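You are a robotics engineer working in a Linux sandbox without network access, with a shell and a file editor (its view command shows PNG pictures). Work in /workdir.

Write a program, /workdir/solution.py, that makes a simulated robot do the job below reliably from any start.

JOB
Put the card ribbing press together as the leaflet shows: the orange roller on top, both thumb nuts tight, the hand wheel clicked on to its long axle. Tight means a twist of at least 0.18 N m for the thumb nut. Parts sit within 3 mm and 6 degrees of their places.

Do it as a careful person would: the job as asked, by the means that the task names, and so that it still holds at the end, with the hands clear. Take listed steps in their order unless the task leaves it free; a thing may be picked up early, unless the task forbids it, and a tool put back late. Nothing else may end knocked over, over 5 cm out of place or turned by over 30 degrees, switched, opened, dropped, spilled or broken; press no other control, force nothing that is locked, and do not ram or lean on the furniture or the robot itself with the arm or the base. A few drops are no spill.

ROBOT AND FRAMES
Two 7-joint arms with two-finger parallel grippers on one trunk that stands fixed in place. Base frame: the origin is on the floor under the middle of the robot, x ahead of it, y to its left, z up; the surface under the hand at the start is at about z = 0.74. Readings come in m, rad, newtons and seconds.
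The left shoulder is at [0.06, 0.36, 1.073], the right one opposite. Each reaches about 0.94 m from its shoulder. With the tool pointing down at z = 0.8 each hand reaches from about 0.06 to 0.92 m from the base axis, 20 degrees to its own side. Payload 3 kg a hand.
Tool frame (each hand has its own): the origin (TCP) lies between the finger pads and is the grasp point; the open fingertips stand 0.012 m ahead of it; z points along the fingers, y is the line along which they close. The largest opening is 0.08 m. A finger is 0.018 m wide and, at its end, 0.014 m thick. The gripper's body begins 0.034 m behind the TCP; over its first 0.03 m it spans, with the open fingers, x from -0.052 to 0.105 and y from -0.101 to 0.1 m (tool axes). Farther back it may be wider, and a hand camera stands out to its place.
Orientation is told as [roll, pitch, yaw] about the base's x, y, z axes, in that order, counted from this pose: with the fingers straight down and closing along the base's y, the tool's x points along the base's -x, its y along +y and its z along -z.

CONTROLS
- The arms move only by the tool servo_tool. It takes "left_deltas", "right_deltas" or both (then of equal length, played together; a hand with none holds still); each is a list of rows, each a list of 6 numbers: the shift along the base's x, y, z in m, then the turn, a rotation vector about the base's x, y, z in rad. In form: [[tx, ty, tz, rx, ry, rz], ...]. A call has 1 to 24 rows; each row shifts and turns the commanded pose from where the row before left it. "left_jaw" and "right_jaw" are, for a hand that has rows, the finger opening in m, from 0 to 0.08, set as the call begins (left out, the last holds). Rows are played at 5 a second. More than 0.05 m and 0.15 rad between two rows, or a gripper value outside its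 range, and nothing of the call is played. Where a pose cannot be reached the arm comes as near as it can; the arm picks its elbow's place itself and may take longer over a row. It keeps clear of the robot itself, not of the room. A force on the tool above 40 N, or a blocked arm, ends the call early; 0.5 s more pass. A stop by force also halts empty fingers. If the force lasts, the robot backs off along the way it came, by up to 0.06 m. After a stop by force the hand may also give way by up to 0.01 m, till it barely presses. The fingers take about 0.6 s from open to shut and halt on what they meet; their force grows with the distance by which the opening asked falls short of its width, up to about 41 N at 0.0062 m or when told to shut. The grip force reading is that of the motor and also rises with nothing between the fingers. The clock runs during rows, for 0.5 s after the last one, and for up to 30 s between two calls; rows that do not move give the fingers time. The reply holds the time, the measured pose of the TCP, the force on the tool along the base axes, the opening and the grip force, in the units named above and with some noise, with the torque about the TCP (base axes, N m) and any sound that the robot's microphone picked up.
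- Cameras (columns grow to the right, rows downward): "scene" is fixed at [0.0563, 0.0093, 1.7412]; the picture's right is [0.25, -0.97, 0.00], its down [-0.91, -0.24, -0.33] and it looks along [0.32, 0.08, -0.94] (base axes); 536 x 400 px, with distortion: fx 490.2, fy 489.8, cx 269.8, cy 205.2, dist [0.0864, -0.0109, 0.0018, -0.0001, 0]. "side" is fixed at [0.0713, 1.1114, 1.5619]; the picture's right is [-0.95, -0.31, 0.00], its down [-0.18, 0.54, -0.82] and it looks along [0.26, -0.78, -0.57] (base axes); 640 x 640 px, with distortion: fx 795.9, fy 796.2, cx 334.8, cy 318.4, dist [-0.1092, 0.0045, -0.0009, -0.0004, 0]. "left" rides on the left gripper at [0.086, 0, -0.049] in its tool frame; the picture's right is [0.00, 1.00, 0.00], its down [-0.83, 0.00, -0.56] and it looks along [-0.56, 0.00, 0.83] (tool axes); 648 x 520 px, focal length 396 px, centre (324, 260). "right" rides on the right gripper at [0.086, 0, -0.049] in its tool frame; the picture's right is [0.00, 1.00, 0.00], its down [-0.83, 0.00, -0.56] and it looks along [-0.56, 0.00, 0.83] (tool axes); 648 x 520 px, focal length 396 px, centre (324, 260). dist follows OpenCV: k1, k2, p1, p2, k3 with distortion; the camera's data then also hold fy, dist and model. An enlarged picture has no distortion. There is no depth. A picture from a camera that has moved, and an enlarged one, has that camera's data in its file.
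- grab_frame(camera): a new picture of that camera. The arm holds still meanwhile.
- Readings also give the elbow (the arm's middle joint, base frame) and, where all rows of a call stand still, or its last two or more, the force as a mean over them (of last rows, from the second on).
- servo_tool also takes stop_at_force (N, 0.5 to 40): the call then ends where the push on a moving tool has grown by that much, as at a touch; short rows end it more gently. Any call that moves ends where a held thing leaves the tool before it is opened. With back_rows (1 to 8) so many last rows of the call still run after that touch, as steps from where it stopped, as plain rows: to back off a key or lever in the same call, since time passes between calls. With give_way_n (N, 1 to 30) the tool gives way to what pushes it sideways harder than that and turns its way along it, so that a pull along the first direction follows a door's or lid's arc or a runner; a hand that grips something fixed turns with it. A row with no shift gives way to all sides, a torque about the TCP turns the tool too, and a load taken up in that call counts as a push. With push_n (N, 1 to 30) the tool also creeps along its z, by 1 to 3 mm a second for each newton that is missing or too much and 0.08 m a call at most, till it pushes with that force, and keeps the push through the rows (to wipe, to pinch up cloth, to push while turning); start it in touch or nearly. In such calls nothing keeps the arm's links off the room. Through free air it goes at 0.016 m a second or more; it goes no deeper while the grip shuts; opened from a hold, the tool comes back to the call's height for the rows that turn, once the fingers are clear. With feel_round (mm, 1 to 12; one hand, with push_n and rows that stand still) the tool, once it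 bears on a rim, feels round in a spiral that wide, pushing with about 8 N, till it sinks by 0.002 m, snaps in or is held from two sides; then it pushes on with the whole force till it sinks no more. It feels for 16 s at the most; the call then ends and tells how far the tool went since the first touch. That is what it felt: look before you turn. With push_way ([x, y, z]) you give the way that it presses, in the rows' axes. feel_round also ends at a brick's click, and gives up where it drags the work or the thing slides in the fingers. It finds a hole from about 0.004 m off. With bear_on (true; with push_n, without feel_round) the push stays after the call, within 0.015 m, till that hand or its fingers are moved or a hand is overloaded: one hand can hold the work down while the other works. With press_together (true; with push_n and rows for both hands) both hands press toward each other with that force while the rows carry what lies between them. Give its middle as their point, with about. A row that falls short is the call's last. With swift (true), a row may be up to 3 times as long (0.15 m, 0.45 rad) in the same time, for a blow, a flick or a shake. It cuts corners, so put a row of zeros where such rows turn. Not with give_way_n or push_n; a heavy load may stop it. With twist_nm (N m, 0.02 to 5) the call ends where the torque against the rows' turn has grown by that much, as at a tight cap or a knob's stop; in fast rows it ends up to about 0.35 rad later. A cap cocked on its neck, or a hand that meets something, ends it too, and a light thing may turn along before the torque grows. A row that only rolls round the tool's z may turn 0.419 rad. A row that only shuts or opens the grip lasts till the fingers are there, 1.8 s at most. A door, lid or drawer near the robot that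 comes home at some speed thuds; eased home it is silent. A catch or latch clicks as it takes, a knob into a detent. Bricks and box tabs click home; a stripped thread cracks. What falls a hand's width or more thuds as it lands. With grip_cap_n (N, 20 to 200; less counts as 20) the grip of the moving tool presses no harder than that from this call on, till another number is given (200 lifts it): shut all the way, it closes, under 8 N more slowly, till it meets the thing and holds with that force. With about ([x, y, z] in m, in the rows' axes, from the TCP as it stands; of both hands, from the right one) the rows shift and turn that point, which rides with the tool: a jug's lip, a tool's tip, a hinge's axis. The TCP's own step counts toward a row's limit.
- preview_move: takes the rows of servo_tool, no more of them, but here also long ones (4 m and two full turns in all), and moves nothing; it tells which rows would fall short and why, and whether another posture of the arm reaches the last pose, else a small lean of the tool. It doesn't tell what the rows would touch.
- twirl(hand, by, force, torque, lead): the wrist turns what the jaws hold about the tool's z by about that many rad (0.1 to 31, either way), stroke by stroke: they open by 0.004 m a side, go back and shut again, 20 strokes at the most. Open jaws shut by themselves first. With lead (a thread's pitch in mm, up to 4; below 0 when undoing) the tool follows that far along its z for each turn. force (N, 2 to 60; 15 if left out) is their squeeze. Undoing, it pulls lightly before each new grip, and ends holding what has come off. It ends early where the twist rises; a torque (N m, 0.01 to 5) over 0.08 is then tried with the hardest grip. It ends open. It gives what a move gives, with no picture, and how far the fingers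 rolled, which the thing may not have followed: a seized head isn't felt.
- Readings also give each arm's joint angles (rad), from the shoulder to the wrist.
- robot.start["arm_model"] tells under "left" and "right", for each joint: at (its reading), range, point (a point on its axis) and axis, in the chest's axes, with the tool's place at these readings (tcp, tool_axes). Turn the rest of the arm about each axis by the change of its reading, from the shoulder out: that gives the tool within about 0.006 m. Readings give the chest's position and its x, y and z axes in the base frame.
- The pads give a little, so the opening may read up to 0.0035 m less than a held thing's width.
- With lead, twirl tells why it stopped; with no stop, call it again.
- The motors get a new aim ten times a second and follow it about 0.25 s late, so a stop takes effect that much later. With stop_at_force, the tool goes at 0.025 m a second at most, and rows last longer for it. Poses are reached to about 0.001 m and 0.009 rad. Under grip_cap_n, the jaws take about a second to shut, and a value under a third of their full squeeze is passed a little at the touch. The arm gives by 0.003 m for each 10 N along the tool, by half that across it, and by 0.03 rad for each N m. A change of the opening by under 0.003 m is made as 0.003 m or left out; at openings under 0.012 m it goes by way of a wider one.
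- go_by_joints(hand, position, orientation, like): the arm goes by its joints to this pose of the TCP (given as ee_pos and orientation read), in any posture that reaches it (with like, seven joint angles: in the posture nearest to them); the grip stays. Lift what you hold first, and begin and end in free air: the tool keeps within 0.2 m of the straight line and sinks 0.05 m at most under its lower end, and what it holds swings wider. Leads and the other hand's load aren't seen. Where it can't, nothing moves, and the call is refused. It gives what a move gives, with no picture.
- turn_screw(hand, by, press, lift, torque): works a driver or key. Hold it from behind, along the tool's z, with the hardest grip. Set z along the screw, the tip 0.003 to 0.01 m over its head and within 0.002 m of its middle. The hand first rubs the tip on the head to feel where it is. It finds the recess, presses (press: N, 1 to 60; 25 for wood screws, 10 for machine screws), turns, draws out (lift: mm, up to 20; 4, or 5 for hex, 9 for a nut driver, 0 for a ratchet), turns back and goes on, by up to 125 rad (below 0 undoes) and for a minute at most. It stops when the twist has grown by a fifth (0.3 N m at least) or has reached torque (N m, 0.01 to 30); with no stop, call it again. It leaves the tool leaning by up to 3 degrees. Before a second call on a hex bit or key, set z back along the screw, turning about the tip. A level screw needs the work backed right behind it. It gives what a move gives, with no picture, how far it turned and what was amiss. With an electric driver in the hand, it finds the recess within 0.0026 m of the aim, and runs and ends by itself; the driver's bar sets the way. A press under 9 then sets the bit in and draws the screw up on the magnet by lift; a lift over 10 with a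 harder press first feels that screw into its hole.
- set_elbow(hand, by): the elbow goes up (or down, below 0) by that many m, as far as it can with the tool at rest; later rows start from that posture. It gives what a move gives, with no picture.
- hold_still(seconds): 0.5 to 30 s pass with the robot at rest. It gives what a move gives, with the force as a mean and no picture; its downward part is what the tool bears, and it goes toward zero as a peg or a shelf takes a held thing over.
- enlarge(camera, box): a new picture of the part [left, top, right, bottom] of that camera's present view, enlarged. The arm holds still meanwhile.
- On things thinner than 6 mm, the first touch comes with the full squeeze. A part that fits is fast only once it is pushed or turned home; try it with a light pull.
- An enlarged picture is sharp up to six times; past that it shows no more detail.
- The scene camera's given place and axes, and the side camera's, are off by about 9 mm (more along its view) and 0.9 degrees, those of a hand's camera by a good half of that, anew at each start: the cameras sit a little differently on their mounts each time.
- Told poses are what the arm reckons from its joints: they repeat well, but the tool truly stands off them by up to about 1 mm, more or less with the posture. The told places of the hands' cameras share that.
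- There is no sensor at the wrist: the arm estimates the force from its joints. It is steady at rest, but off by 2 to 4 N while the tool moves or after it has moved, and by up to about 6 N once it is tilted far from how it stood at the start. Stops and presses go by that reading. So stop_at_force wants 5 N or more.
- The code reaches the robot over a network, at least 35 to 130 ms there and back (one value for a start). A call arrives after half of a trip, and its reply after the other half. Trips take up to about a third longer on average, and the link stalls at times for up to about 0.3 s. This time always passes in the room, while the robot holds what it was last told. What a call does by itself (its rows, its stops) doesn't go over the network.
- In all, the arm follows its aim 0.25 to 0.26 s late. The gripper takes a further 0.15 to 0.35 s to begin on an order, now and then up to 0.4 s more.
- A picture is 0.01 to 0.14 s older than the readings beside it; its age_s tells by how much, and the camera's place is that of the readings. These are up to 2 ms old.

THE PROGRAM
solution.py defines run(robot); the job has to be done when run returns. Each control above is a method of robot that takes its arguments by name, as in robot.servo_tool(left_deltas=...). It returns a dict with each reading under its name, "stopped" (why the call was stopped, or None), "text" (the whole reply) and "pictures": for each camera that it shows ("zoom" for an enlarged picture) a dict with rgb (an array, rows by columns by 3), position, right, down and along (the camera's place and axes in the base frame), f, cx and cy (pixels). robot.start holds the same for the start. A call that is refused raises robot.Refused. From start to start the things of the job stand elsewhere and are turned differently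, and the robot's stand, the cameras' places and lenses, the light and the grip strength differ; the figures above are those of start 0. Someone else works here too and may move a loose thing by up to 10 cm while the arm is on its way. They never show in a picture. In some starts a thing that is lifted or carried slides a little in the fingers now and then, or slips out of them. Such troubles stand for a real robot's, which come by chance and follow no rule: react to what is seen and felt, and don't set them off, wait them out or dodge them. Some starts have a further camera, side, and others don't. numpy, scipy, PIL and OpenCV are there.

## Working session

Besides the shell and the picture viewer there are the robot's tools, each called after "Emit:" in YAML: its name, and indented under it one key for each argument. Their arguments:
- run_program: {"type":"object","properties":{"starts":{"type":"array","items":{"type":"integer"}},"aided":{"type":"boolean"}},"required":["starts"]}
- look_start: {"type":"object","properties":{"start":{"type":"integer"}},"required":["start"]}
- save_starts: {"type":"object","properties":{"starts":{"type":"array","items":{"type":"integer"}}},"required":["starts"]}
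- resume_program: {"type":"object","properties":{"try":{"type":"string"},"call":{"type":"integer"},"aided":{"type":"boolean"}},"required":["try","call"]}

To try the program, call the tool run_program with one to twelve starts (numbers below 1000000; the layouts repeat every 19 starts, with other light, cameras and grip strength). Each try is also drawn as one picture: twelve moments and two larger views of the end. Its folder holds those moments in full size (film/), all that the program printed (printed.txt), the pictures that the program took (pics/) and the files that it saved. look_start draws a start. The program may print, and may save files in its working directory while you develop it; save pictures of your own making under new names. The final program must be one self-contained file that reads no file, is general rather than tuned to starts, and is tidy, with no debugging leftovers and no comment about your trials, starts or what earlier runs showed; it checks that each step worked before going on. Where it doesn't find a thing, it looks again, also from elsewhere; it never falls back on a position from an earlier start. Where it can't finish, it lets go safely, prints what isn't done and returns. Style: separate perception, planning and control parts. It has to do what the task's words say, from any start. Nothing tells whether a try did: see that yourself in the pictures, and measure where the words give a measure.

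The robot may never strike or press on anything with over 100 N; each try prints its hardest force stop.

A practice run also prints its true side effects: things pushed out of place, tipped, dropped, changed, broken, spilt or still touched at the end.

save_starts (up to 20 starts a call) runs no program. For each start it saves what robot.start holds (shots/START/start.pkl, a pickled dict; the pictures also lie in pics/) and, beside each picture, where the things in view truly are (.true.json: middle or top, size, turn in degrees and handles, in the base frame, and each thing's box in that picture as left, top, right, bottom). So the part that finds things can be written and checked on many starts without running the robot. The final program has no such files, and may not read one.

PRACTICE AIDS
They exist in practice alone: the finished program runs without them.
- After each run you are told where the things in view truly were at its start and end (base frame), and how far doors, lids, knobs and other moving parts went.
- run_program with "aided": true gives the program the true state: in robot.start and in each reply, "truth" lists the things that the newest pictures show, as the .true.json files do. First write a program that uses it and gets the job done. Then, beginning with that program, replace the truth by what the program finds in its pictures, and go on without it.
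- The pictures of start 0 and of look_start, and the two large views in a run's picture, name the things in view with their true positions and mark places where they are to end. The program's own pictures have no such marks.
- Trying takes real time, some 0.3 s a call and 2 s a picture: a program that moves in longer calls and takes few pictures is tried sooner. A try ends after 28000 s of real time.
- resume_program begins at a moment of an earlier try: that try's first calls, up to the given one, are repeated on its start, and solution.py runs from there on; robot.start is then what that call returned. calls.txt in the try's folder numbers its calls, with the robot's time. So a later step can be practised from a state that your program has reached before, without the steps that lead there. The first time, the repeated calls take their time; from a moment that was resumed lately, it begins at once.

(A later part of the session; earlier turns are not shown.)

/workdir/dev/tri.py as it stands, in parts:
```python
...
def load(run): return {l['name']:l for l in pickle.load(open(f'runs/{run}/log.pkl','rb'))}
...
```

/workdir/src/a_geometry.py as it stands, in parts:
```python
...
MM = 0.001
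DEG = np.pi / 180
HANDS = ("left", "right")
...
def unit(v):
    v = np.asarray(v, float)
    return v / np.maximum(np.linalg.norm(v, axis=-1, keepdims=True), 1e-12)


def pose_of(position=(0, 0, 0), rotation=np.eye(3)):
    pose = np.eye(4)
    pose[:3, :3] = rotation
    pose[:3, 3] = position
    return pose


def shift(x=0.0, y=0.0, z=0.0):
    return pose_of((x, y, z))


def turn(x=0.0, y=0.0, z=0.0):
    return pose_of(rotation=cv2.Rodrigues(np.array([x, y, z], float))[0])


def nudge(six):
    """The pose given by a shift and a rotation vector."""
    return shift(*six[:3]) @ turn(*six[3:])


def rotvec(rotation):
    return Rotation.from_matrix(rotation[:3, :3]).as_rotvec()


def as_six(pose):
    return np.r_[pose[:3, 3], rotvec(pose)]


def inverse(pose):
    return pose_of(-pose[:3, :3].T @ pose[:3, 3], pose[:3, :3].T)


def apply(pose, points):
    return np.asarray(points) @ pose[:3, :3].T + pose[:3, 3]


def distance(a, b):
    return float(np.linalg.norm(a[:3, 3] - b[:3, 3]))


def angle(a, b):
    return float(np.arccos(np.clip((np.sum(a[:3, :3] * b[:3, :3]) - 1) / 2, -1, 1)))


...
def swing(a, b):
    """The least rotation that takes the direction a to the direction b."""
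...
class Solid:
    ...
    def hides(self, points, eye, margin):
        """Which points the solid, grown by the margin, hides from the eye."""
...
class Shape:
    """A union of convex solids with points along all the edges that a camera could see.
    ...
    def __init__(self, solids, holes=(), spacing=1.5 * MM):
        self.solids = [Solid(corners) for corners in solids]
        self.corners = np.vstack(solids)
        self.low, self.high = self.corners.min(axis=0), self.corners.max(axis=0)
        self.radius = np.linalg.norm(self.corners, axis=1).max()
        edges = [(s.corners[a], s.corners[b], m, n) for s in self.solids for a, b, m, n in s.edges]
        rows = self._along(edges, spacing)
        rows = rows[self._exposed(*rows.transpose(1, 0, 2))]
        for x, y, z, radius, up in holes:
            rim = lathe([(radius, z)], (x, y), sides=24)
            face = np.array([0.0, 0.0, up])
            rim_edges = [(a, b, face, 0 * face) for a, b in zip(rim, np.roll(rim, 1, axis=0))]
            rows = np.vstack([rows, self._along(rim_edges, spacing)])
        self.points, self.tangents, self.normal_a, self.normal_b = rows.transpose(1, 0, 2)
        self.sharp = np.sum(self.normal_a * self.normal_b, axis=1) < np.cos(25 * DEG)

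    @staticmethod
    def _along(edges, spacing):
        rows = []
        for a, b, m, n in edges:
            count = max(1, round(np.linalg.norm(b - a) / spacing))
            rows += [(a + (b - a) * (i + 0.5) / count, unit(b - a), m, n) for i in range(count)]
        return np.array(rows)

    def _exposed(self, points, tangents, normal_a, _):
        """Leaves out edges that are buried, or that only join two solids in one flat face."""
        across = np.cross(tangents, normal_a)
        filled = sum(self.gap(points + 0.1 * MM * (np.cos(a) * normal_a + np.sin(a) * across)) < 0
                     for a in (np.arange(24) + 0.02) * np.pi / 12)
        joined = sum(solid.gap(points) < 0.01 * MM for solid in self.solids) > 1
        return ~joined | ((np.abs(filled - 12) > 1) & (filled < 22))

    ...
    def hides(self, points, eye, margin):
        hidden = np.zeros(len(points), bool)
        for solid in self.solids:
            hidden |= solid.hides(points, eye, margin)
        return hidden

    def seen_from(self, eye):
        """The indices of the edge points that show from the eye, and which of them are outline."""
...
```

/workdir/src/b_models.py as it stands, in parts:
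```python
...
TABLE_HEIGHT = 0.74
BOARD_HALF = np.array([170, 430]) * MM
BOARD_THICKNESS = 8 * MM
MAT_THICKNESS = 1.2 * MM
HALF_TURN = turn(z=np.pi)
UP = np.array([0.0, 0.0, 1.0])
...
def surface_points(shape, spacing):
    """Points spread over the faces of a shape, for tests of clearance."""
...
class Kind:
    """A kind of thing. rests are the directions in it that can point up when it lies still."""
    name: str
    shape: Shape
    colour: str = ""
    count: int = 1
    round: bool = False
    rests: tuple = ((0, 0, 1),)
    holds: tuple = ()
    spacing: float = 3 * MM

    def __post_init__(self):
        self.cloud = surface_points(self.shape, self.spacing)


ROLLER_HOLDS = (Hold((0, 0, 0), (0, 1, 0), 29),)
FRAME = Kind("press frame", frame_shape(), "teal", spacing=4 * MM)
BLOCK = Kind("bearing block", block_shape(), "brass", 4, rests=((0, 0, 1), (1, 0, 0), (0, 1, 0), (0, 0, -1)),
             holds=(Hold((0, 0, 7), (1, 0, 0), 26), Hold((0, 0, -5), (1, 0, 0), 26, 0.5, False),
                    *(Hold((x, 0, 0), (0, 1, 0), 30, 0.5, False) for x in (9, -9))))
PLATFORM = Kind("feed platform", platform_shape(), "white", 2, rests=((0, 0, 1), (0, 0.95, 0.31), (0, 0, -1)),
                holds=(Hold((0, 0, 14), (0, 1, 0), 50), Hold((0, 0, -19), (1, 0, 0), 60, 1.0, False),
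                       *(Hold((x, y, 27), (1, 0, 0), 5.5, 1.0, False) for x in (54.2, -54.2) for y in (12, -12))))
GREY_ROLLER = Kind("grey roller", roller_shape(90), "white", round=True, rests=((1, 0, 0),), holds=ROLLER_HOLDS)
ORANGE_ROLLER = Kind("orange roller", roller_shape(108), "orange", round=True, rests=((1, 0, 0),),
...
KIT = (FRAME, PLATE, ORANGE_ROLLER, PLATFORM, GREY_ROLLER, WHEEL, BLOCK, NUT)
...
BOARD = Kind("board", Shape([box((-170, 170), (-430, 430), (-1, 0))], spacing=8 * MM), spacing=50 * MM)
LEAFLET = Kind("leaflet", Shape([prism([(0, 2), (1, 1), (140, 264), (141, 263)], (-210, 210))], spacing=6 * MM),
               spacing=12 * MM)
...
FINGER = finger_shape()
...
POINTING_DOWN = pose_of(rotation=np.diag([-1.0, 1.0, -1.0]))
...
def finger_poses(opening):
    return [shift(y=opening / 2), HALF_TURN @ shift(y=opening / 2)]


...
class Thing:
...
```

```bash
cd /workdir; sed -i 's/prism(\[(0, 2), (1, 1), (140, 264), (141, 263)\]/prism([(0, 8), (0.5, 7.7), (150, 265), (150.5, 264.7)]/' src/b_models.py
cat > src/c_perception.py <<'E'


# ======================================================================================
# Perception
# ======================================================================================

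NOMINAL_MOUNT = pose_of((0.086, 0, -0.0485)) @ turn(y=-0.5972) @ turn(z=np.pi / 2)
GOOD_MATCH = 0.55


class View:
    """A picture with the pose of its camera, and the shapes known to stand in front of it."""

    def __init__(self, picture, pose, blockers=()):
        self.rgb = picture["rgb"]
        self.image = cv2.GaussianBlur(self.rgb.astype(np.float32), (0, 0), 0.8)
        self.focal = float(picture["f"])
        self.centre = np.array([picture["cx"], picture["cy"]]) - 0.5
        self.size = np.array(self.rgb.shape[1::-1])
        self.pose = pose
        self.blockers = list(blockers)

    @property
    def eye(self):
        return self.pose[:3, 3]

    def project(self, points):
        local = apply(inverse(self.pose), points)
        return self.focal * local[..., :2] / np.maximum(local[..., 2:], 5 * MM) + self.centre

    def shows(self, pixels, border=4):
        return np.all((pixels >= border) & (pixels <= self.size - 1 - border), axis=-1)

    def on_level(self, pixels, height):
        """The points at this height that the pixels show."""
        flat = (np.asarray(pixels) - self.centre) / self.focal
        rays = flat @ self.pose[:3, :2].T + self.pose[:3, 2]
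        return self.eye + rays * (height - self.eye[2]) / np.minimum(rays[..., 2:], -0.01)

    def scale_at(self, point):
        """Pixels to the metre."""
        return self.focal / max(apply(inverse(self.pose), point)[2], 0.02)

    def silhouette(self, bodies, grow=0):
        mask = np.zeros(self.size[::-1], np.uint8)
        for shape, pose in bodies:
            for solid in shape.solids:
                pixels = np.clip(self.project(apply(pose, solid.corners)), -20000, 20000)
                cv2.fillConvexPoly(mask, cv2.convexHull(np.round(pixels).astype(np.int32)), 1)
        return cv2.dilate(mask, np.ones((2 * grow + 1,) * 2, np.uint8)) > 0

    def unblocked(self, points, bodies):
        free = np.ones(len(points), bool)
        for shape, pose in bodies:
            back = inverse(pose)
            free[free] = ~shape.hides(apply(back, points[free]), apply(back, self.eye), 0.3 * MM)
        return free


def sample(image, pixels):
    """The image's values at the nearest pixels."""
    limit = np.array(image.shape[1::-1]) - 1
    at = np.clip(np.round(pixels).astype(int), 0, limit)
    return image[at[..., 1], at[..., 0]]


# ---------- Fitting a model's edges to the edges in pictures

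def visible_edges(shape, pose, view, others):
    """The indices of the shape's edge points that the view should show."""
    index, _ = shape.seen_from(apply(inverse(pose), view.eye))
    index = index[view.shows(view.project(apply(pose, shape.points[index])))]
    points = apply(pose, shape.points[index])
    end_on = np.abs(np.sum(unit(points - view.eye) * (shape.tangents[index] @ pose[:3, :3].T), axis=1)) > 0.95
    return index[~end_on & view.unblocked(points, view.blockers + list(others))]


def match_edges(view, points, tangents, reach):
    """Looks for an edge across each model edge, reach pixels far. Points are in the camera's axes.

    Gives the edges' normals in the picture, the offsets along them and the strengths.
    """
    flat = points[:, :2] / points[:, 2:]
    along = unit(tangents[:, :2] - flat * tangents[:, 2:])
    normals = along[:, ::-1] * (1, -1)
    step = max(0.5, reach / 14)
    steps = np.arange(-int(reach / step) - 2, int(reach / step) + 3) * step
    grid = ((view.focal * flat + view.centre)[:, None, None] + normals[:, None, None] * steps[:, None, None]
            + along[:, None, None] * np.array([[-1.5], [1.5]])).astype(np.float32).reshape(len(points), -1, 2)
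    values = cv2.remap(view.image, grid[..., 0], grid[..., 1], cv2.INTER_LINEAR, borderMode=cv2.BORDER_REPLICATE)
    one, two = values[:, 0::2], values[:, 1::2]
    profile = (one + two) / 2
    across = np.linalg.norm(profile[:, 2:] - profile[:, :-2], axis=2)
    askew = np.linalg.norm(one - two, axis=2)[:, 2:-2] / 3
    middle = across[:, 1:-1]
    peaks = np.where((middle >= across[:, :-2]) & (middle > across[:, 2:]), np.maximum(middle - 2 * askew, 0), 0)
    best = (np.sqrt(peaks) * np.exp(-0.5 * (steps[2:-2] / (0.6 * reach)) ** 2)).argmax(axis=1)
    rows = np.arange(len(best))
    a, b, c = (across[rows, best + k] for k in range(3))
    offsets = steps[best + 2] + 0.5 * step * np.clip((a - c) / np.minimum(a - 2 * b + c, -1e-6), -1, 1)
    return normals, offsets, peaks[rows, best]


@dataclass
class Fit:
    pose: np.ndarray
    match: float  # the share of the expected edges that the pictures bear out
    edges: int


def fit(shape, pose, views, reach, others=(), slack=(0.02, 0.02, 0.02, 0.5, 0.5, 0.5), slack_axes=None):
    """Moves the shape, by about reach at most, till its edges lie on those in the views.

    slack tells how far each shift and turn may be expected to go, along slack_axes or its own axes.
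    """
    first = pose
    axes = np.eye(3) if slack_axes is None else pose[:3, :3].T @ slack_axes[:3, :3]
    axes = np.kron(np.eye(2), axes)
    stiffness = axes @ np.diag(1 / np.square(slack)) @ axes.T
    scales = [view.scale_at(pose[:3, 3]) for view in views]
    stages = int(np.ceil(np.log2(max(reach * max(scales) / 2.5, 1)))) + 1
    hits = []
    for stage in range(stages):
        seen = [visible_edges(shape, pose, view, others) for view in views]
        for _ in range(3):
            hessian, gradient, hits = stiffness.copy(), -stiffness @ as_six(inverse(first) @ pose), []
            for view, index, scale in zip(views, seen, scales):
                if len(index) == 0:
                    continue
                pixels = max(reach * scale / 2 ** stage, 2.5)
                local = inverse(view.pose) @ pose
                points = apply(local, shape.points[index])
                normals, offsets, strength = match_edges(view, points, shape.tangents[index] @ local[:3, :3].T, pixels)
                slope = np.c_[normals, -np.sum(normals * points[:, :2], axis=1) / points[:, 2]]
                slope = view.focal / points[:, 2:] * slope @ local[:3, :3]
                slope = np.c_[slope, np.cross(shape.points[index], slope)]
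                weights = np.clip((strength - 1) / 15, 0, 1) / (pixels * (1 + (offsets / (0.35 * pixels)) ** 2)) ** 2
                hessian += slope.T @ (slope * weights[:, None])
                gradient += slope.T @ (weights * offsets)
                hits.append(np.clip((strength - 1) / 4, 0, 1) * (np.abs(offsets) < np.clip(0.4 * MM * scale, 1, 2)))
            pose = pose @ nudge(np.linalg.solve(hessian, gradient))
    hits = np.concatenate(hits + [np.zeros(1)])
    return Fit(pose, float(hits.mean()), len(hits) - 1)


# ---------- Searching for a shape whose pose is unknown

DIRECTIONS = 16


def edge_maps(image, mask=None):
    """For each direction, how much of an edge facing that way lies near each pixel.

    A second set of maps follows the first; it also rewards a border of the mask that faces that way.
    """
    dx, dy = cv2.Sobel(image, -1, 1, 0) / 8, cv2.Sobel(image, -1, 0, 1) / 8
    near = np.ones((3, 3), np.uint8)
    plain, borders = [], []
    for a in np.arange(DIRECTIONS) * 2 * np.pi / DIRECTIONS:
        c, s = np.float32(np.cos(a)), np.float32(np.sin(a))
        edge = np.linalg.norm(c * dx + s * dy, axis=2) - 1.5 * np.linalg.norm(c * dy - s * dx, axis=2)
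        plain.append(cv2.blur(cv2.dilate(np.clip(edge / 10, 0, 1), near), (3, 3)))
        if mask is None:
            borders.append(plain[-1])
        else:
            inside, outside = (cv2.warpAffine(mask, np.float32([[1, 0, k * c], [0, 1, k * s]]), mask.shape[::-1],
                                              borderMode=cv2.BORDER_REPLICATE) for k in (3, -3))
            borders.append(plain[-1] + inside - outside)
    return np.array(plain + borders)


def template(kind, pose, view):
    """The edges that the part would show: their pixels, and which edge map each belongs to."""
    shape = kind.shape
    key = tuple(np.round(5 * unit(apply(inverse(pose), view.eye))))
    if key not in kind.aspects:
        eye = 0.5 * unit(key)
        index, outline = shape.seen_from(eye)
        length = np.linalg.norm(np.cross(shape.tangents[index], unit(eye)), axis=1) * shape.lengths[index]
        picks = np.searchsorted(np.cumsum(length), (np.arange(90) + 0.5) / 90 * length.sum())
        kind.aspects[key] = index[picks], outline[picks]
    index, outline = kind.aspects[key]
    points = apply(pose, shape.points[index])
    pixels = view.project(points)
    along = view.project(points + MM * shape.tangents[index] @ pose[:3, :3].T) - pixels
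    outward = view.project(points + MM * (shape.normal_a + shape.normal_b)[index] @ pose[:3, :3].T) - pixels
    normals = along[:, ::-1] * (1, -1)
    normals *= np.where(np.sum(normals * outward, axis=1) < 0, -1, 1)[:, None]
    bins = np.round(np.arctan2(normals[:, 1], normals[:, 0]) * DIRECTIONS / (2 * np.pi)).astype(int) % DIRECTIONS
    return pixels, bins + DIRECTIONS * outline


def lying_orientations(kind, leaning):
    """The ways in which a part can lie: flat, or leaning on something."""
    leans = [turn(*(22 * DEG * np.array([np.cos(a), np.sin(a), 0]))) for a in np.arange(6) * np.pi / 3]
    found = {}
    for rest, lean, yaw in itertools.product(kind.rests, leans if leaning else [np.eye(4)], np.arange(0, 360, 9)):
        pose = turn(z=yaw * DEG) @ lean @ swing(unit(rest), UP)
        sideways = () if kind.round else np.outer(pose[:3, 0], pose[:3, 0]).ravel()
        found.setdefault(tuple(np.round(np.r_[pose[:3, 2], sideways] * 12)), pose)
    return list(found.values())


def sweep(maps, pixels, bins, places):
    """The best score of a template over the places, and which place has it."""
    _, height, width = maps.shape
    offsets = np.round(pixels).astype(int)
    flat = (bins * height + offsets[:, 1]) * width + offsets[:, 0]
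    scores = maps.take(flat + (places[:, 1] * width + places[:, 0])[:, None], mode="clip").sum(axis=1)
    return scores.max() / (len(bins) + np.sum(bins >= DIRECTIONS)), places[scores.argmax()]


def search(kind, view, mask, region, floor, leaning, others=()):
    """The best fit of a part whose middle lies in the region of the view; mask marks its colour."""
    middle = view.on_level(np.argwhere(region).mean(axis=0)[::-1], floor)
    zoom = min(1.0, (28 + 180 * kind.shape.radius) / (kind.shape.radius * view.scale_at(middle)))
    image, small_mask, small_region = (
        cv2.copyMakeBorder(cv2.resize(np.float32(a), None, fx=zoom, fy=zoom, interpolation=cv2.INTER_AREA),
                           *[60] * 4, border)
        for a, border in ((view.rgb, cv2.BORDER_REPLICATE), (mask, cv2.BORDER_REPLICATE), (region, cv2.BORDER_CONSTANT)))
    maps = edge_maps(image, small_mask)
    places = 2 * np.argwhere(small_region[::2, ::2] > 0)[:, ::-1]
    places = places[::len(places) // 900 + 1]
    guesses = []
    for orientation in lying_orientations(kind, leaning) if len(places) else ():
        height = floor - (kind.shape.corners @ orientation[2, :3]).min()
        pose = pose_of(view.on_level(view.project(middle), height), orientation[:3, :3])
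        pixels, bins = template(kind, pose, view)
        score, place = sweep(maps, (pixels - view.project(middle)) * zoom, bins, places)
        guesses.append((score, pose_of(view.on_level((place - 59.5) / zoom - 0.5, height), orientation[:3, :3])))
    guesses.sort(key=lambda guess: -guess[0])
    best, tried = Fit(np.eye(4), 0.0, 0), []
    hidden = view.silhouette(view.blockers + list(others))
    for _, pose in guesses:
        if any(distance(pose, other) < 0.3 * kind.shape.radius and kind.turned(pose, other) < 14 * DEG
               for other in tried):
            continue
        tried.append(pose)
        found = fit(kind.shape, pose, [view], 1.5 * MM + 0.07 * kind.shape.radius, others,
                    (0.02, 0.02, 0.003, 0.3, 0.3, 0.5), np.eye(4))
        inside = view.silhouette([(kind.shape, found.pose)])
        rim = view.silhouette([(kind.shape, found.pose)], round(5 / zoom)) & ~inside & ~hidden
        coloured = (mask & inside).sum() / max((inside & ~hidden).sum(), 0.5 * inside.sum(), 1)
        found.match *= min(1.0, coloured / 0.8) * (1 - 0.5 * (mask & rim).sum() / (rim.sum() + 1))
        best = max(best, found, key=lambda f: f.match)
        if len(tried) == 6:
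            break
    return best


# ---------- The hand camera's place, from the fingers that it shows

def fit_mount(wide, close_ups, opening):
    """The camera's pose in the tool's axes, from pictures of the empty fingers."""
    fingers = Kind("fingers", Shape([apply(pose, solid.corners) for pose in finger_poses(opening)
                                     for solid in FINGER.solids], spacing=0.8 * MM), spacing=0.02)
    fingers.shape.keep_edges(fingers.shape.points[:, 2] > -6 * MM)
    view = View(wide, NOMINAL_MOUNT)
    maps = np.pad(edge_maps(cv2.resize(view.image, None, fx=0.5, fy=0.5, interpolation=cv2.INTER_AREA)),
                  ((0, 0), (80, 80), (80, 80)), constant_values=0.3)
    maps[DIRECTIONS:] *= 2
    origin = view.project(np.zeros(3))
    places = np.round(origin / 2).astype(int) + 80 + np.argwhere(np.ones((91, 91))) - 45
    guesses = []
    for depth, roll in itertools.product(np.arange(-24, 25, 1.5) * MM, (-0.02, 0, 0.02)):
        view.pose = shift(*(depth * unit(NOMINAL_MOUNT[:3, 3]))) @ NOMINAL_MOUNT @ turn(z=roll)
        pixels, bins = template(fingers, np.eye(4), view)
        here = view.project(np.zeros(3))
        score, place = sweep(maps, (pixels - here) / 2, bins, places)
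        moved = ((place - 79.5) * 2 - 0.5 - here) / view.scale_at(np.zeros(3))
        guesses.append((score, view.pose @ shift(*-moved)))
    fits = []
    for _, mount in sorted(guesses, key=lambda guess: -guess[0])[:4]:
        views = [View(picture, mount) for picture in [wide] + close_ups]
        found = fit(fingers.shape, np.eye(4), views, 2 * MM, slack=(0.01,) * 3 + (0.008,) * 3)
        found = fit(fingers.shape, found.pose, views, 0.5 * MM, slack=(0.01,) * 3 + (0.008,) * 3)
        fits.append(Fit(inverse(found.pose) @ mount, found.match, found.edges))
    return max(fits, key=lambda f: f.match)


# ---------- Colours, the board and the leaflet

def colour_masks(view):
    """Which pixels have each of the kit's colours, judged against the dark grey of the board."""
    logs = np.log(view.image + 5)
    red, yellow, light = logs[..., 0] - logs[..., 1], logs[..., 1] - logs[..., 2], logs.max(axis=2)
    free = ~view.silhouette(view.blockers, 4)
    greys = free & (np.abs(red) < 0.13) & (np.abs(yellow) < 0.15) & (light < np.log(135))
    red_0, yellow_0, light_0 = ([np.median(a[greys]) for a in (red, yellow, light)] if greys.mean() > 0.03
                                else (0.01, -0.03, np.log(90)))
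    red, yellow, light = red - red_0, yellow - yellow_0, light - light_0
    masks = {"teal": red < -0.22,
             "orange": (red > 0.4) & (yellow < red + 0.38),
             "brass": (yellow > 0.46) & (yellow > red + 0.28) & (red > -0.1),
             "white": (red > -0.12) & (red + yellow < 0.27) & (light > 0.45),
             "dark": (np.abs(red) < 0.12) & (np.abs(yellow) < 0.14) & (light < 0.35)}
    return {name: mask & free for name, mask in masks.items()}


def find_panel(kind, colour, views, height, xs, ys, yaws):
    """Finds a large flat thing of one colour by trying its outline on a grid of places."""
    shape = kind.shape
    rim = shape.points[::max(1, len(shape.points) // 70)]
    along = shape.tangents[::max(1, len(shape.points) // 70)]
    inward = (shape.low + shape.high) / 2 - rim
    inward = 0.012 * unit(inward - along * np.sum(inward * along, axis=1, keepdims=True))
    places = np.array(list(itertools.product(xs, ys, [height])))
    layers = [(view, cv2.blur(np.float32(colour_masks(view)[colour]), (5, 5)), ~view.silhouette(view.blockers, 16))
              for view in views]
    guesses = []
    for yaw in yaws:
        scores = np.zeros(len(places))
        for view, mask, free in layers:
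            inner, outer = (view.project(places[:, None] + apply(turn(z=yaw), rim + s * inward)) for s in (1, -1))
            usable = view.shows(inner) & view.shows(outer) & sample(free, outer)
            scores += np.sum(usable * (sample(mask, inner) - sample(mask, outer) - 0.2), axis=1)
        guesses.append((scores.max(), shift(*places[scores.argmax()]) @ turn(z=yaw)))
    pose = max(guesses, key=lambda guess: guess[0])[1]
    return fit(shape, pose, views, 0.014, slack=(0.05, 0.05, 0.002, 1e-5, 1e-5, 0.1))


def find_board(views):
    return find_panel(BOARD, "dark", views, TABLE_HEIGHT + BOARD_THICKNESS + MAT_THICKNESS,
                      np.arange(0.3, 0.8, 0.012), np.arange(-0.3, 0.3, 0.012), np.arange(-20, 21, 2) * DEG)


def find_leaflet(views, board):
    x, y, z = board[:3, 3]
    return find_panel(LEAFLET, "white", views, z - BOARD_THICKNESS, x + np.arange(0.1, 0.4, 0.01),
                      y + np.arange(-0.35, 0.35, 0.012), np.arange(-30, 31, 3) * DEG)


# ---------- Telling the parts apart

def blobs(view, mask, board):
    """The patches of the mask that lie on the table and could be a part, nearest the board first."""
    grid = np.stack(np.meshgrid(*map(np.arange, view.size)), axis=-1)
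    local = apply(inverse(board), view.on_level(grid, board[2, 3] + 0.01))
    on_table = (local[..., 0] > -0.225) & (local[..., 0] < 0.42) & (np.abs(local[..., 1]) < 0.6)
    mask = cv2.morphologyEx(np.uint8(mask & on_table), cv2.MORPH_CLOSE, np.ones((3, 3), np.uint8))
    mask = cv2.morphologyEx(mask, cv2.MORPH_OPEN, np.ones((3, 3), np.uint8))
    count, labels, stats, centres = cv2.connectedComponentsWithStats(mask)
    found = []
    for k in range(1, count):
        middle = view.on_level(centres[k], board[2, 3])
        area = stats[k, cv2.CC_STAT_AREA] / view.scale_at(middle) ** 2
        if area > 1.5e-4:
            outside = np.maximum(np.abs(apply(inverse(board), middle)[:2]) - BOARD_HALF, 0).sum()
            found.append((outside - area, area, labels == k))
    return [blob[1:] for blob in sorted(found, key=lambda blob: blob[0])]


def carry_over(mask, wide, close):
    """A mask of the wide view as it lies in an enlarged part of that view."""
    zoom = close.focal / wide.focal
    warp = np.c_[np.eye(2) * zoom, close.centre - zoom * wide.centre]
    return cv2.warpAffine(np.float32(mask), warp, tuple(map(int, close.size))) > 0.5


def identify(kinds, close, mask, region, floor, others):
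    """Which of the kinds the region shows, and its fit."""
    results = []
    for leaning in (False, True):
        results += [(kind, search(kind, close, mask, region, floor, leaning, others)) for kind in kinds]
        kind, found = max(results, key=lambda result: result[1].match)
        if found.match > 0.75:
            break
    return kind, found


def find_parts(wide, enlarge, board, known, wanted):
    """Finds parts in a wide view. wanted lists a kind once for each part of it that is missing.

    enlarge(pixels) gives a close view of a piece of the wide one.
    """
    wanted, found = list(wanted), []
    masks = colour_masks(wide)
    for colour in ("teal", "orange", "white", "brass"):
        dismissed = np.zeros_like(masks[colour])
        while any(kind.colour == colour for kind in wanted):
            bodies = [(thing.kind.shape, thing.pose) for thing in known + found]
            mask = masks[colour] & ~wide.silhouette(bodies, 2)
            patches = blobs(wide, mask & ~dismissed, board)
            if not patches:
                break
            area, patch = patches[0]
            kinds = [kind for kind in KIT if kind in wanted and kind.colour == colour
                     and 0.25 * kind.least_area < area < 4 * kind.most_area]
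            if kinds:
                close = enlarge(np.argwhere(patch)[:, ::-1])
                region = cv2.morphologyEx(np.uint8(patch), cv2.MORPH_CLOSE, np.ones((15, 15), np.uint8))
                kind, result = identify(kinds, close, carry_over(mask, wide, close), carry_over(region, wide, close),
                                        board[2, 3], [b for b in bodies if close.silhouette([b]).any()])
                if result.match > GOOD_MATCH:
                    found.append(Thing(kind, result.pose))
                    wanted.remove(kind)
                    continue
            dismissed |= patch
    return found
E
python3 - <<'E'
import re
p='src/a_geometry.py'; s=open(p).read()
s=s.replace("""        self.points, self.tangents, self.normal_a, self.normal_b = rows.transpose(1, 0, 2)
        self.sharp = np.sum(self.normal_a * self.normal_b, axis=1) < np.cos(25 * DEG)
""","""        self._rows = rows
        self.keep_edges(slice(None))

    def keep_edges(self, which):
        self.points, steps, self.normal_a, self.normal_b = self._rows[which].transpose(1, 0, 2)
        self.tangents, self.lengths = unit(steps), np.linalg.norm(steps, axis=1)
        self.sharp = np.sum(self.normal_a * self.normal_b, axis=1) < np.cos(25 * DEG)
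""").replace("/ count, unit(b - a), m, n)","/ count, (b - a) / count, m, n)").replace("def _exposed(self, points, tangents, normal_a, _):","def _exposed(self, points, steps, normal_a, _):").replace("np.cross(tangents, normal_a)","np.cross(unit(steps), normal_a)")
open(p,'w').write(s)
p='src/b_models.py'; s=open(p).read()
s=s.replace("""        self.cloud = surface_points(self.shape, self.spacing)
""",'''        self.cloud = surface_points(self.shape, self.spacing)
        a, b, c = np.sort(self.shape.high - self.shape.low)
        self.least_area, self.most_area = a * c, b * c
        self.aspects = {}  # the edges that show from each direction, filled in as they are needed

    def turned(self, a, b):
        """The angle between two poses of the part, leaving out turns that make no difference."""
        if not self.round:
            return min(angle(a, b), angle(a, b @ HALF_TURN))
        along = a[:3, 2] @ b[:3, 2]
        return float(np.arccos(np.clip(abs(along) if self.reversible else along, -1, 1)))
''').replace("    round: bool = False\n","    round: bool = False\n    reversible: bool = False\n").replace('"white", round=True, rests=((1, 0, 0),), holds=ROLLER_HOLDS)','"white", round=True, reversible=True, rests=((1, 0, 0),),\n                   holds=ROLLER_HOLDS)')
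open(p,'w').write(s)
E
cat > dev/S.py <<'E'
import os; os.environ['OMP_NUM_THREADS']='1'; os.environ['OPENBLAS_NUM_THREADS']='1'
import glob,pickle,time,sys
for _f in sorted(glob.glob('/workdir/src/[a-y]_*.py')): exec(compile(open(_f).read(),_f,'exec'))
np.set_printoptions(suppress=True,linewidth=200,precision=2)
def tool_of(d,h): return pose_of(d[h+'_ee_pos'],Rotation.from_euler('xyz',d[h+'_orientation']).as_matrix())@POINTING_DOWN
def overlay(view,bodies,others=()):
    im=view.rgb[:,:,::-1].copy()
    for sh,pose in bodies:
        for p in view.project(apply(pose,sh.points[visible_edges(sh,pose,view,others)])): cv2.circle(im,(int(p[0]*16),int(p[1]*16)),12,(0,0,255),-1,cv2.LINE_AA,4)
    return im[::-1,::-1].copy()
def montage(ims,fn='/workdir/view/m.png',n=3,scale=1):
    ims=[cv2.resize(i,(int(648*scale),int(520*scale)),interpolation=cv2.INTER_AREA) for i in ims]
    while len(ims)%n: ims.append(ims[0]*0)
    cv2.imwrite(fn,np.vstack([np.hstack(ims[i:i+n]) for i in range(0,len(ims),n)]))
E
cat > dev/t_mount.py <<'E'
from S import *
out={}
for s in (3,4,5,7,8,10,12,13,16,17):
    LL=pickle.load(open(f'runs/006_start{s}/log.pkl','rb')); L={l['name']:l for l in LL}; th=LL[0]['things']; views=[]
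    for h in HANDS:
        t=time.time()
        a=fit_mount(L['A_'+h]['pic'],[L['FL_'+h]['pic'],L['FR_'+h]['pic']],L['A_'+h]['read'][h+'_opening'])
        b=fit_mount(L['C_'+h]['pic'],[L['FM_'+h]['pic']],L['C_'+h]['read'][h+'_opening'])
        print(s,h[0],f'{a.match:.2f} {b.match:.2f}',as_six(inverse(NOMINAL_MOUNT)@a.pose)*1000,as_six(b.pose@inverse(a.pose))*1000,f'{time.time()-t:.1f}')
        out[s,h]=a.pose
        T=tool_of(L['A_'+h]['read'],h); views.append(View(L['A_'+h]['pic'],T@a.pose,[(FINGER,T@p) for p in finger_poses(0.08)]))
    t=time.time(); B=find_board(views); F=find_leaflet(views,B.pose@shift(z=-MAT_THICKNESS))
    tb=[t for t in th if 'board' in t['name']][0]; tl=[t for t in th if 'leaflet' in t['name']]
    print('   board %.2f'%B.match,(B.pose[:3,3]-tb['centre'])*1000+[0,0,751],'leaf %.2f'%F.match,[(apply(inverse(F.pose),t['centre'])*1000,round(rotvec(F.pose)[2]/DEG-90-t['yaw'],1)) for t in tl],f'{time.time()-t:.1f}')
pickle.dump(out,open('dev/mounts.pkl','wb'))
E
python3 dev/t_mount.py
```

```text
3 l 0.78 0.79 [ 4.13  0.38 -3.61 11.55  8.42 -6.47] [ 0.08  0.03  0.01 -0.74  2.8  -0.27] 2.2
3 r 0.86 0.85 [-0.23  3.12 -3.87 12.6   1.25 -6.6 ] [ 0.06 -0.02  0.01 -0.58  1.34 -1.18] 2.4
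   board 0.92 [ -0.68   0.53 747.31] leaf 0.77 [] 2.5
4 l 0.80 0.81 [ 9.91 -5.81  0.31  1.94 -1.78  7.97] [-0.03  0.01  0.07 -1.07  5.03 -2.47] 2.1
4 r 0.80 0.80 [-7.53  0.91  3.97  2.94 -2.05 -4.18] [-0.04  0.02  0.08  0.16  3.11  2.26] 1.5
   board 0.68 [ -1.37   0.49 748.77] leaf 0.55 [(array([ 99.07,  -1.04, 133.86]), np.float64(1.0))] 2.1
5 l 0.76 0.81 [ 0.84  3.89 11.63 -0.06  0.37  0.45] [ 0.15  0.02 -0.03 -0.55  3.17 -0.93] 2.1
5 r 0.80 0.80 [ 1.57 -3.62  3.86  4.63 -3.01  1.17] [ 0.2  -0.   -0.05 -1.9   1.57 -1.3 ] 2.1
   board 0.82 [ -0.41   0.71 747.49] leaf 0.82 [(array([ 96.75,  -1.2 , 135.02]), np.float64(0.3))] 2.4
7 l 0.77 0.82 [-3.67  0.08  6.37  0.22 -3.55 -9.89] [0.08 0.02 0.01 1.04 0.9  0.4 ] 2.1
7 r 0.84 0.85 [-2.48  3.51 -4.52  5.67  8.72  2.01] [ 0.04 -0.02  0.04 -0.18  3.57 -0.79] 2.0
   board 0.74 [ -1.5    0.86 749.35] leaf 0.87 [] 2.2
8 l 0.73 0.79 [-0.8   3.99 -4.54  0.23  3.31  6.22] [-0.01  0.02  0.09  0.78  2.39  1.11] 2.0
8 r 0.85 0.83 [ 1.38  2.36 -1.53 -3.95  3.16 -0.83] [0.01 0.01 0.06 0.35 5.12 1.11] 2.0
   board 0.82 [ -2.71   0.56 747.33] leaf 0.65 [(array([ 98.8 ,  -1.68, 135.39]), np.float64(-0.1))] 2.3
10 l 0.78 0.81 [-1.05  2.04 -1.99  6.56  1.83 -0.52] [0.07 0.   0.   0.28 2.14 0.37] 2.4
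10 r 0.80 0.77 [-3.53 -2.31  7.56 -3.68  1.58  1.14] [ 0.09 -0.02  0.02 -1.52  6.38 -1.78] 2.1
   board 0.85 [ -1.18  -0.5  747.21] leaf 0.95 [(array([ 97.54,   1.39, 135.68]), np.float64(0.5))] 2.6
12 l 0.81 0.82 [-3.63 -1.77 -6.98  2.98 -4.77  6.44] [ 0.25 -0.01 -0.1   0.18  3.59 -0.15] 2.2
12 r 0.84 0.84 [-3.54  0.94 -4.82  4.91 -7.65  3.38] [ 0.2  -0.02 -0.09 -1.49  2.47 -1.61] 2.1
   board 0.86 [ -0.65   0.59 748.03] leaf 0.80 [(array([ 97.36,  -0.84, 135.34]), np.float64(0.2))] 2.5
13 l 0.70 0.76 [ 4.53  2.25  5.19 -2.96 -3.76  7.14] [ 0.06  0.03  0.04 -1.38  8.15 -1.04] 2.3
13 r 0.80 0.86 [6.55 1.58 0.56 1.95 0.93 0.9 ] [ 0.08 -0.    0.01 -0.83  2.4  -1.67] 2.2
   board 0.48 [  0.26  -0.86 749.38] leaf 0.68 [] 2.5
16 l 0.78 0.78 [  0.63  -0.64  -7.6    3.46   0.61 -11.41] [ 0.31  0.01 -0.13  0.58  3.14  1.01] 2.1
16 r 0.80 0.78 [ 1.78  0.52 -0.12  8.81 -2.98  9.23] [ 0.35  0.01 -0.16 -1.51  2.39 -1.49] 2.1
   board 0.70 [ -1.91   0.78 748.45] leaf 0.68 [(array([ 99.8 ,  -1.  , 134.01]), np.float64(0.7))] 2.4
17 l 0.81 0.81 [ 1.95  3.89 -0.38  8.99 -0.13  0.54] [ 0.05  0.02  0.03 -0.65  4.29 -0.08] 2.0
17 r 0.81 0.81 [ -1.4   -2.27  -5.95  -4.36   9.51 -11.47] [0.06 0.03 0.02 1.26 3.78 1.68] 2.2
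   board 0.75 [ -1.54   2.91 747.27] leaf 0.93 [(array([ 99.56,  -3.14, 134.62]), np.float64(0.3))] 2.3
```

```bash
cd /workdir; ls; ls src dev runs; wc -l src/*.py
```

```text
dev
pics
runs
shots
solution.py
src
start0
view
dev:
M0.pkl
M1.pkl
S.py
lib0.py
measure.py
measure2.py
measure3.py
mont.py
mounts.pkl
t_mount.py
tri.py

runs:
002_start0
003_start0
004_start0
005_start0
006_start10
006_start12
006_start13
006_start16
006_start17
006_start3
006_start4
006_start5
006_start7
006_start8

src:
a_geometry.py
b_models.py
c_perception.py
  190 src/a_geometry.py
  191 src/b_models.py
  399 src/c_perception.py
  780 total
```

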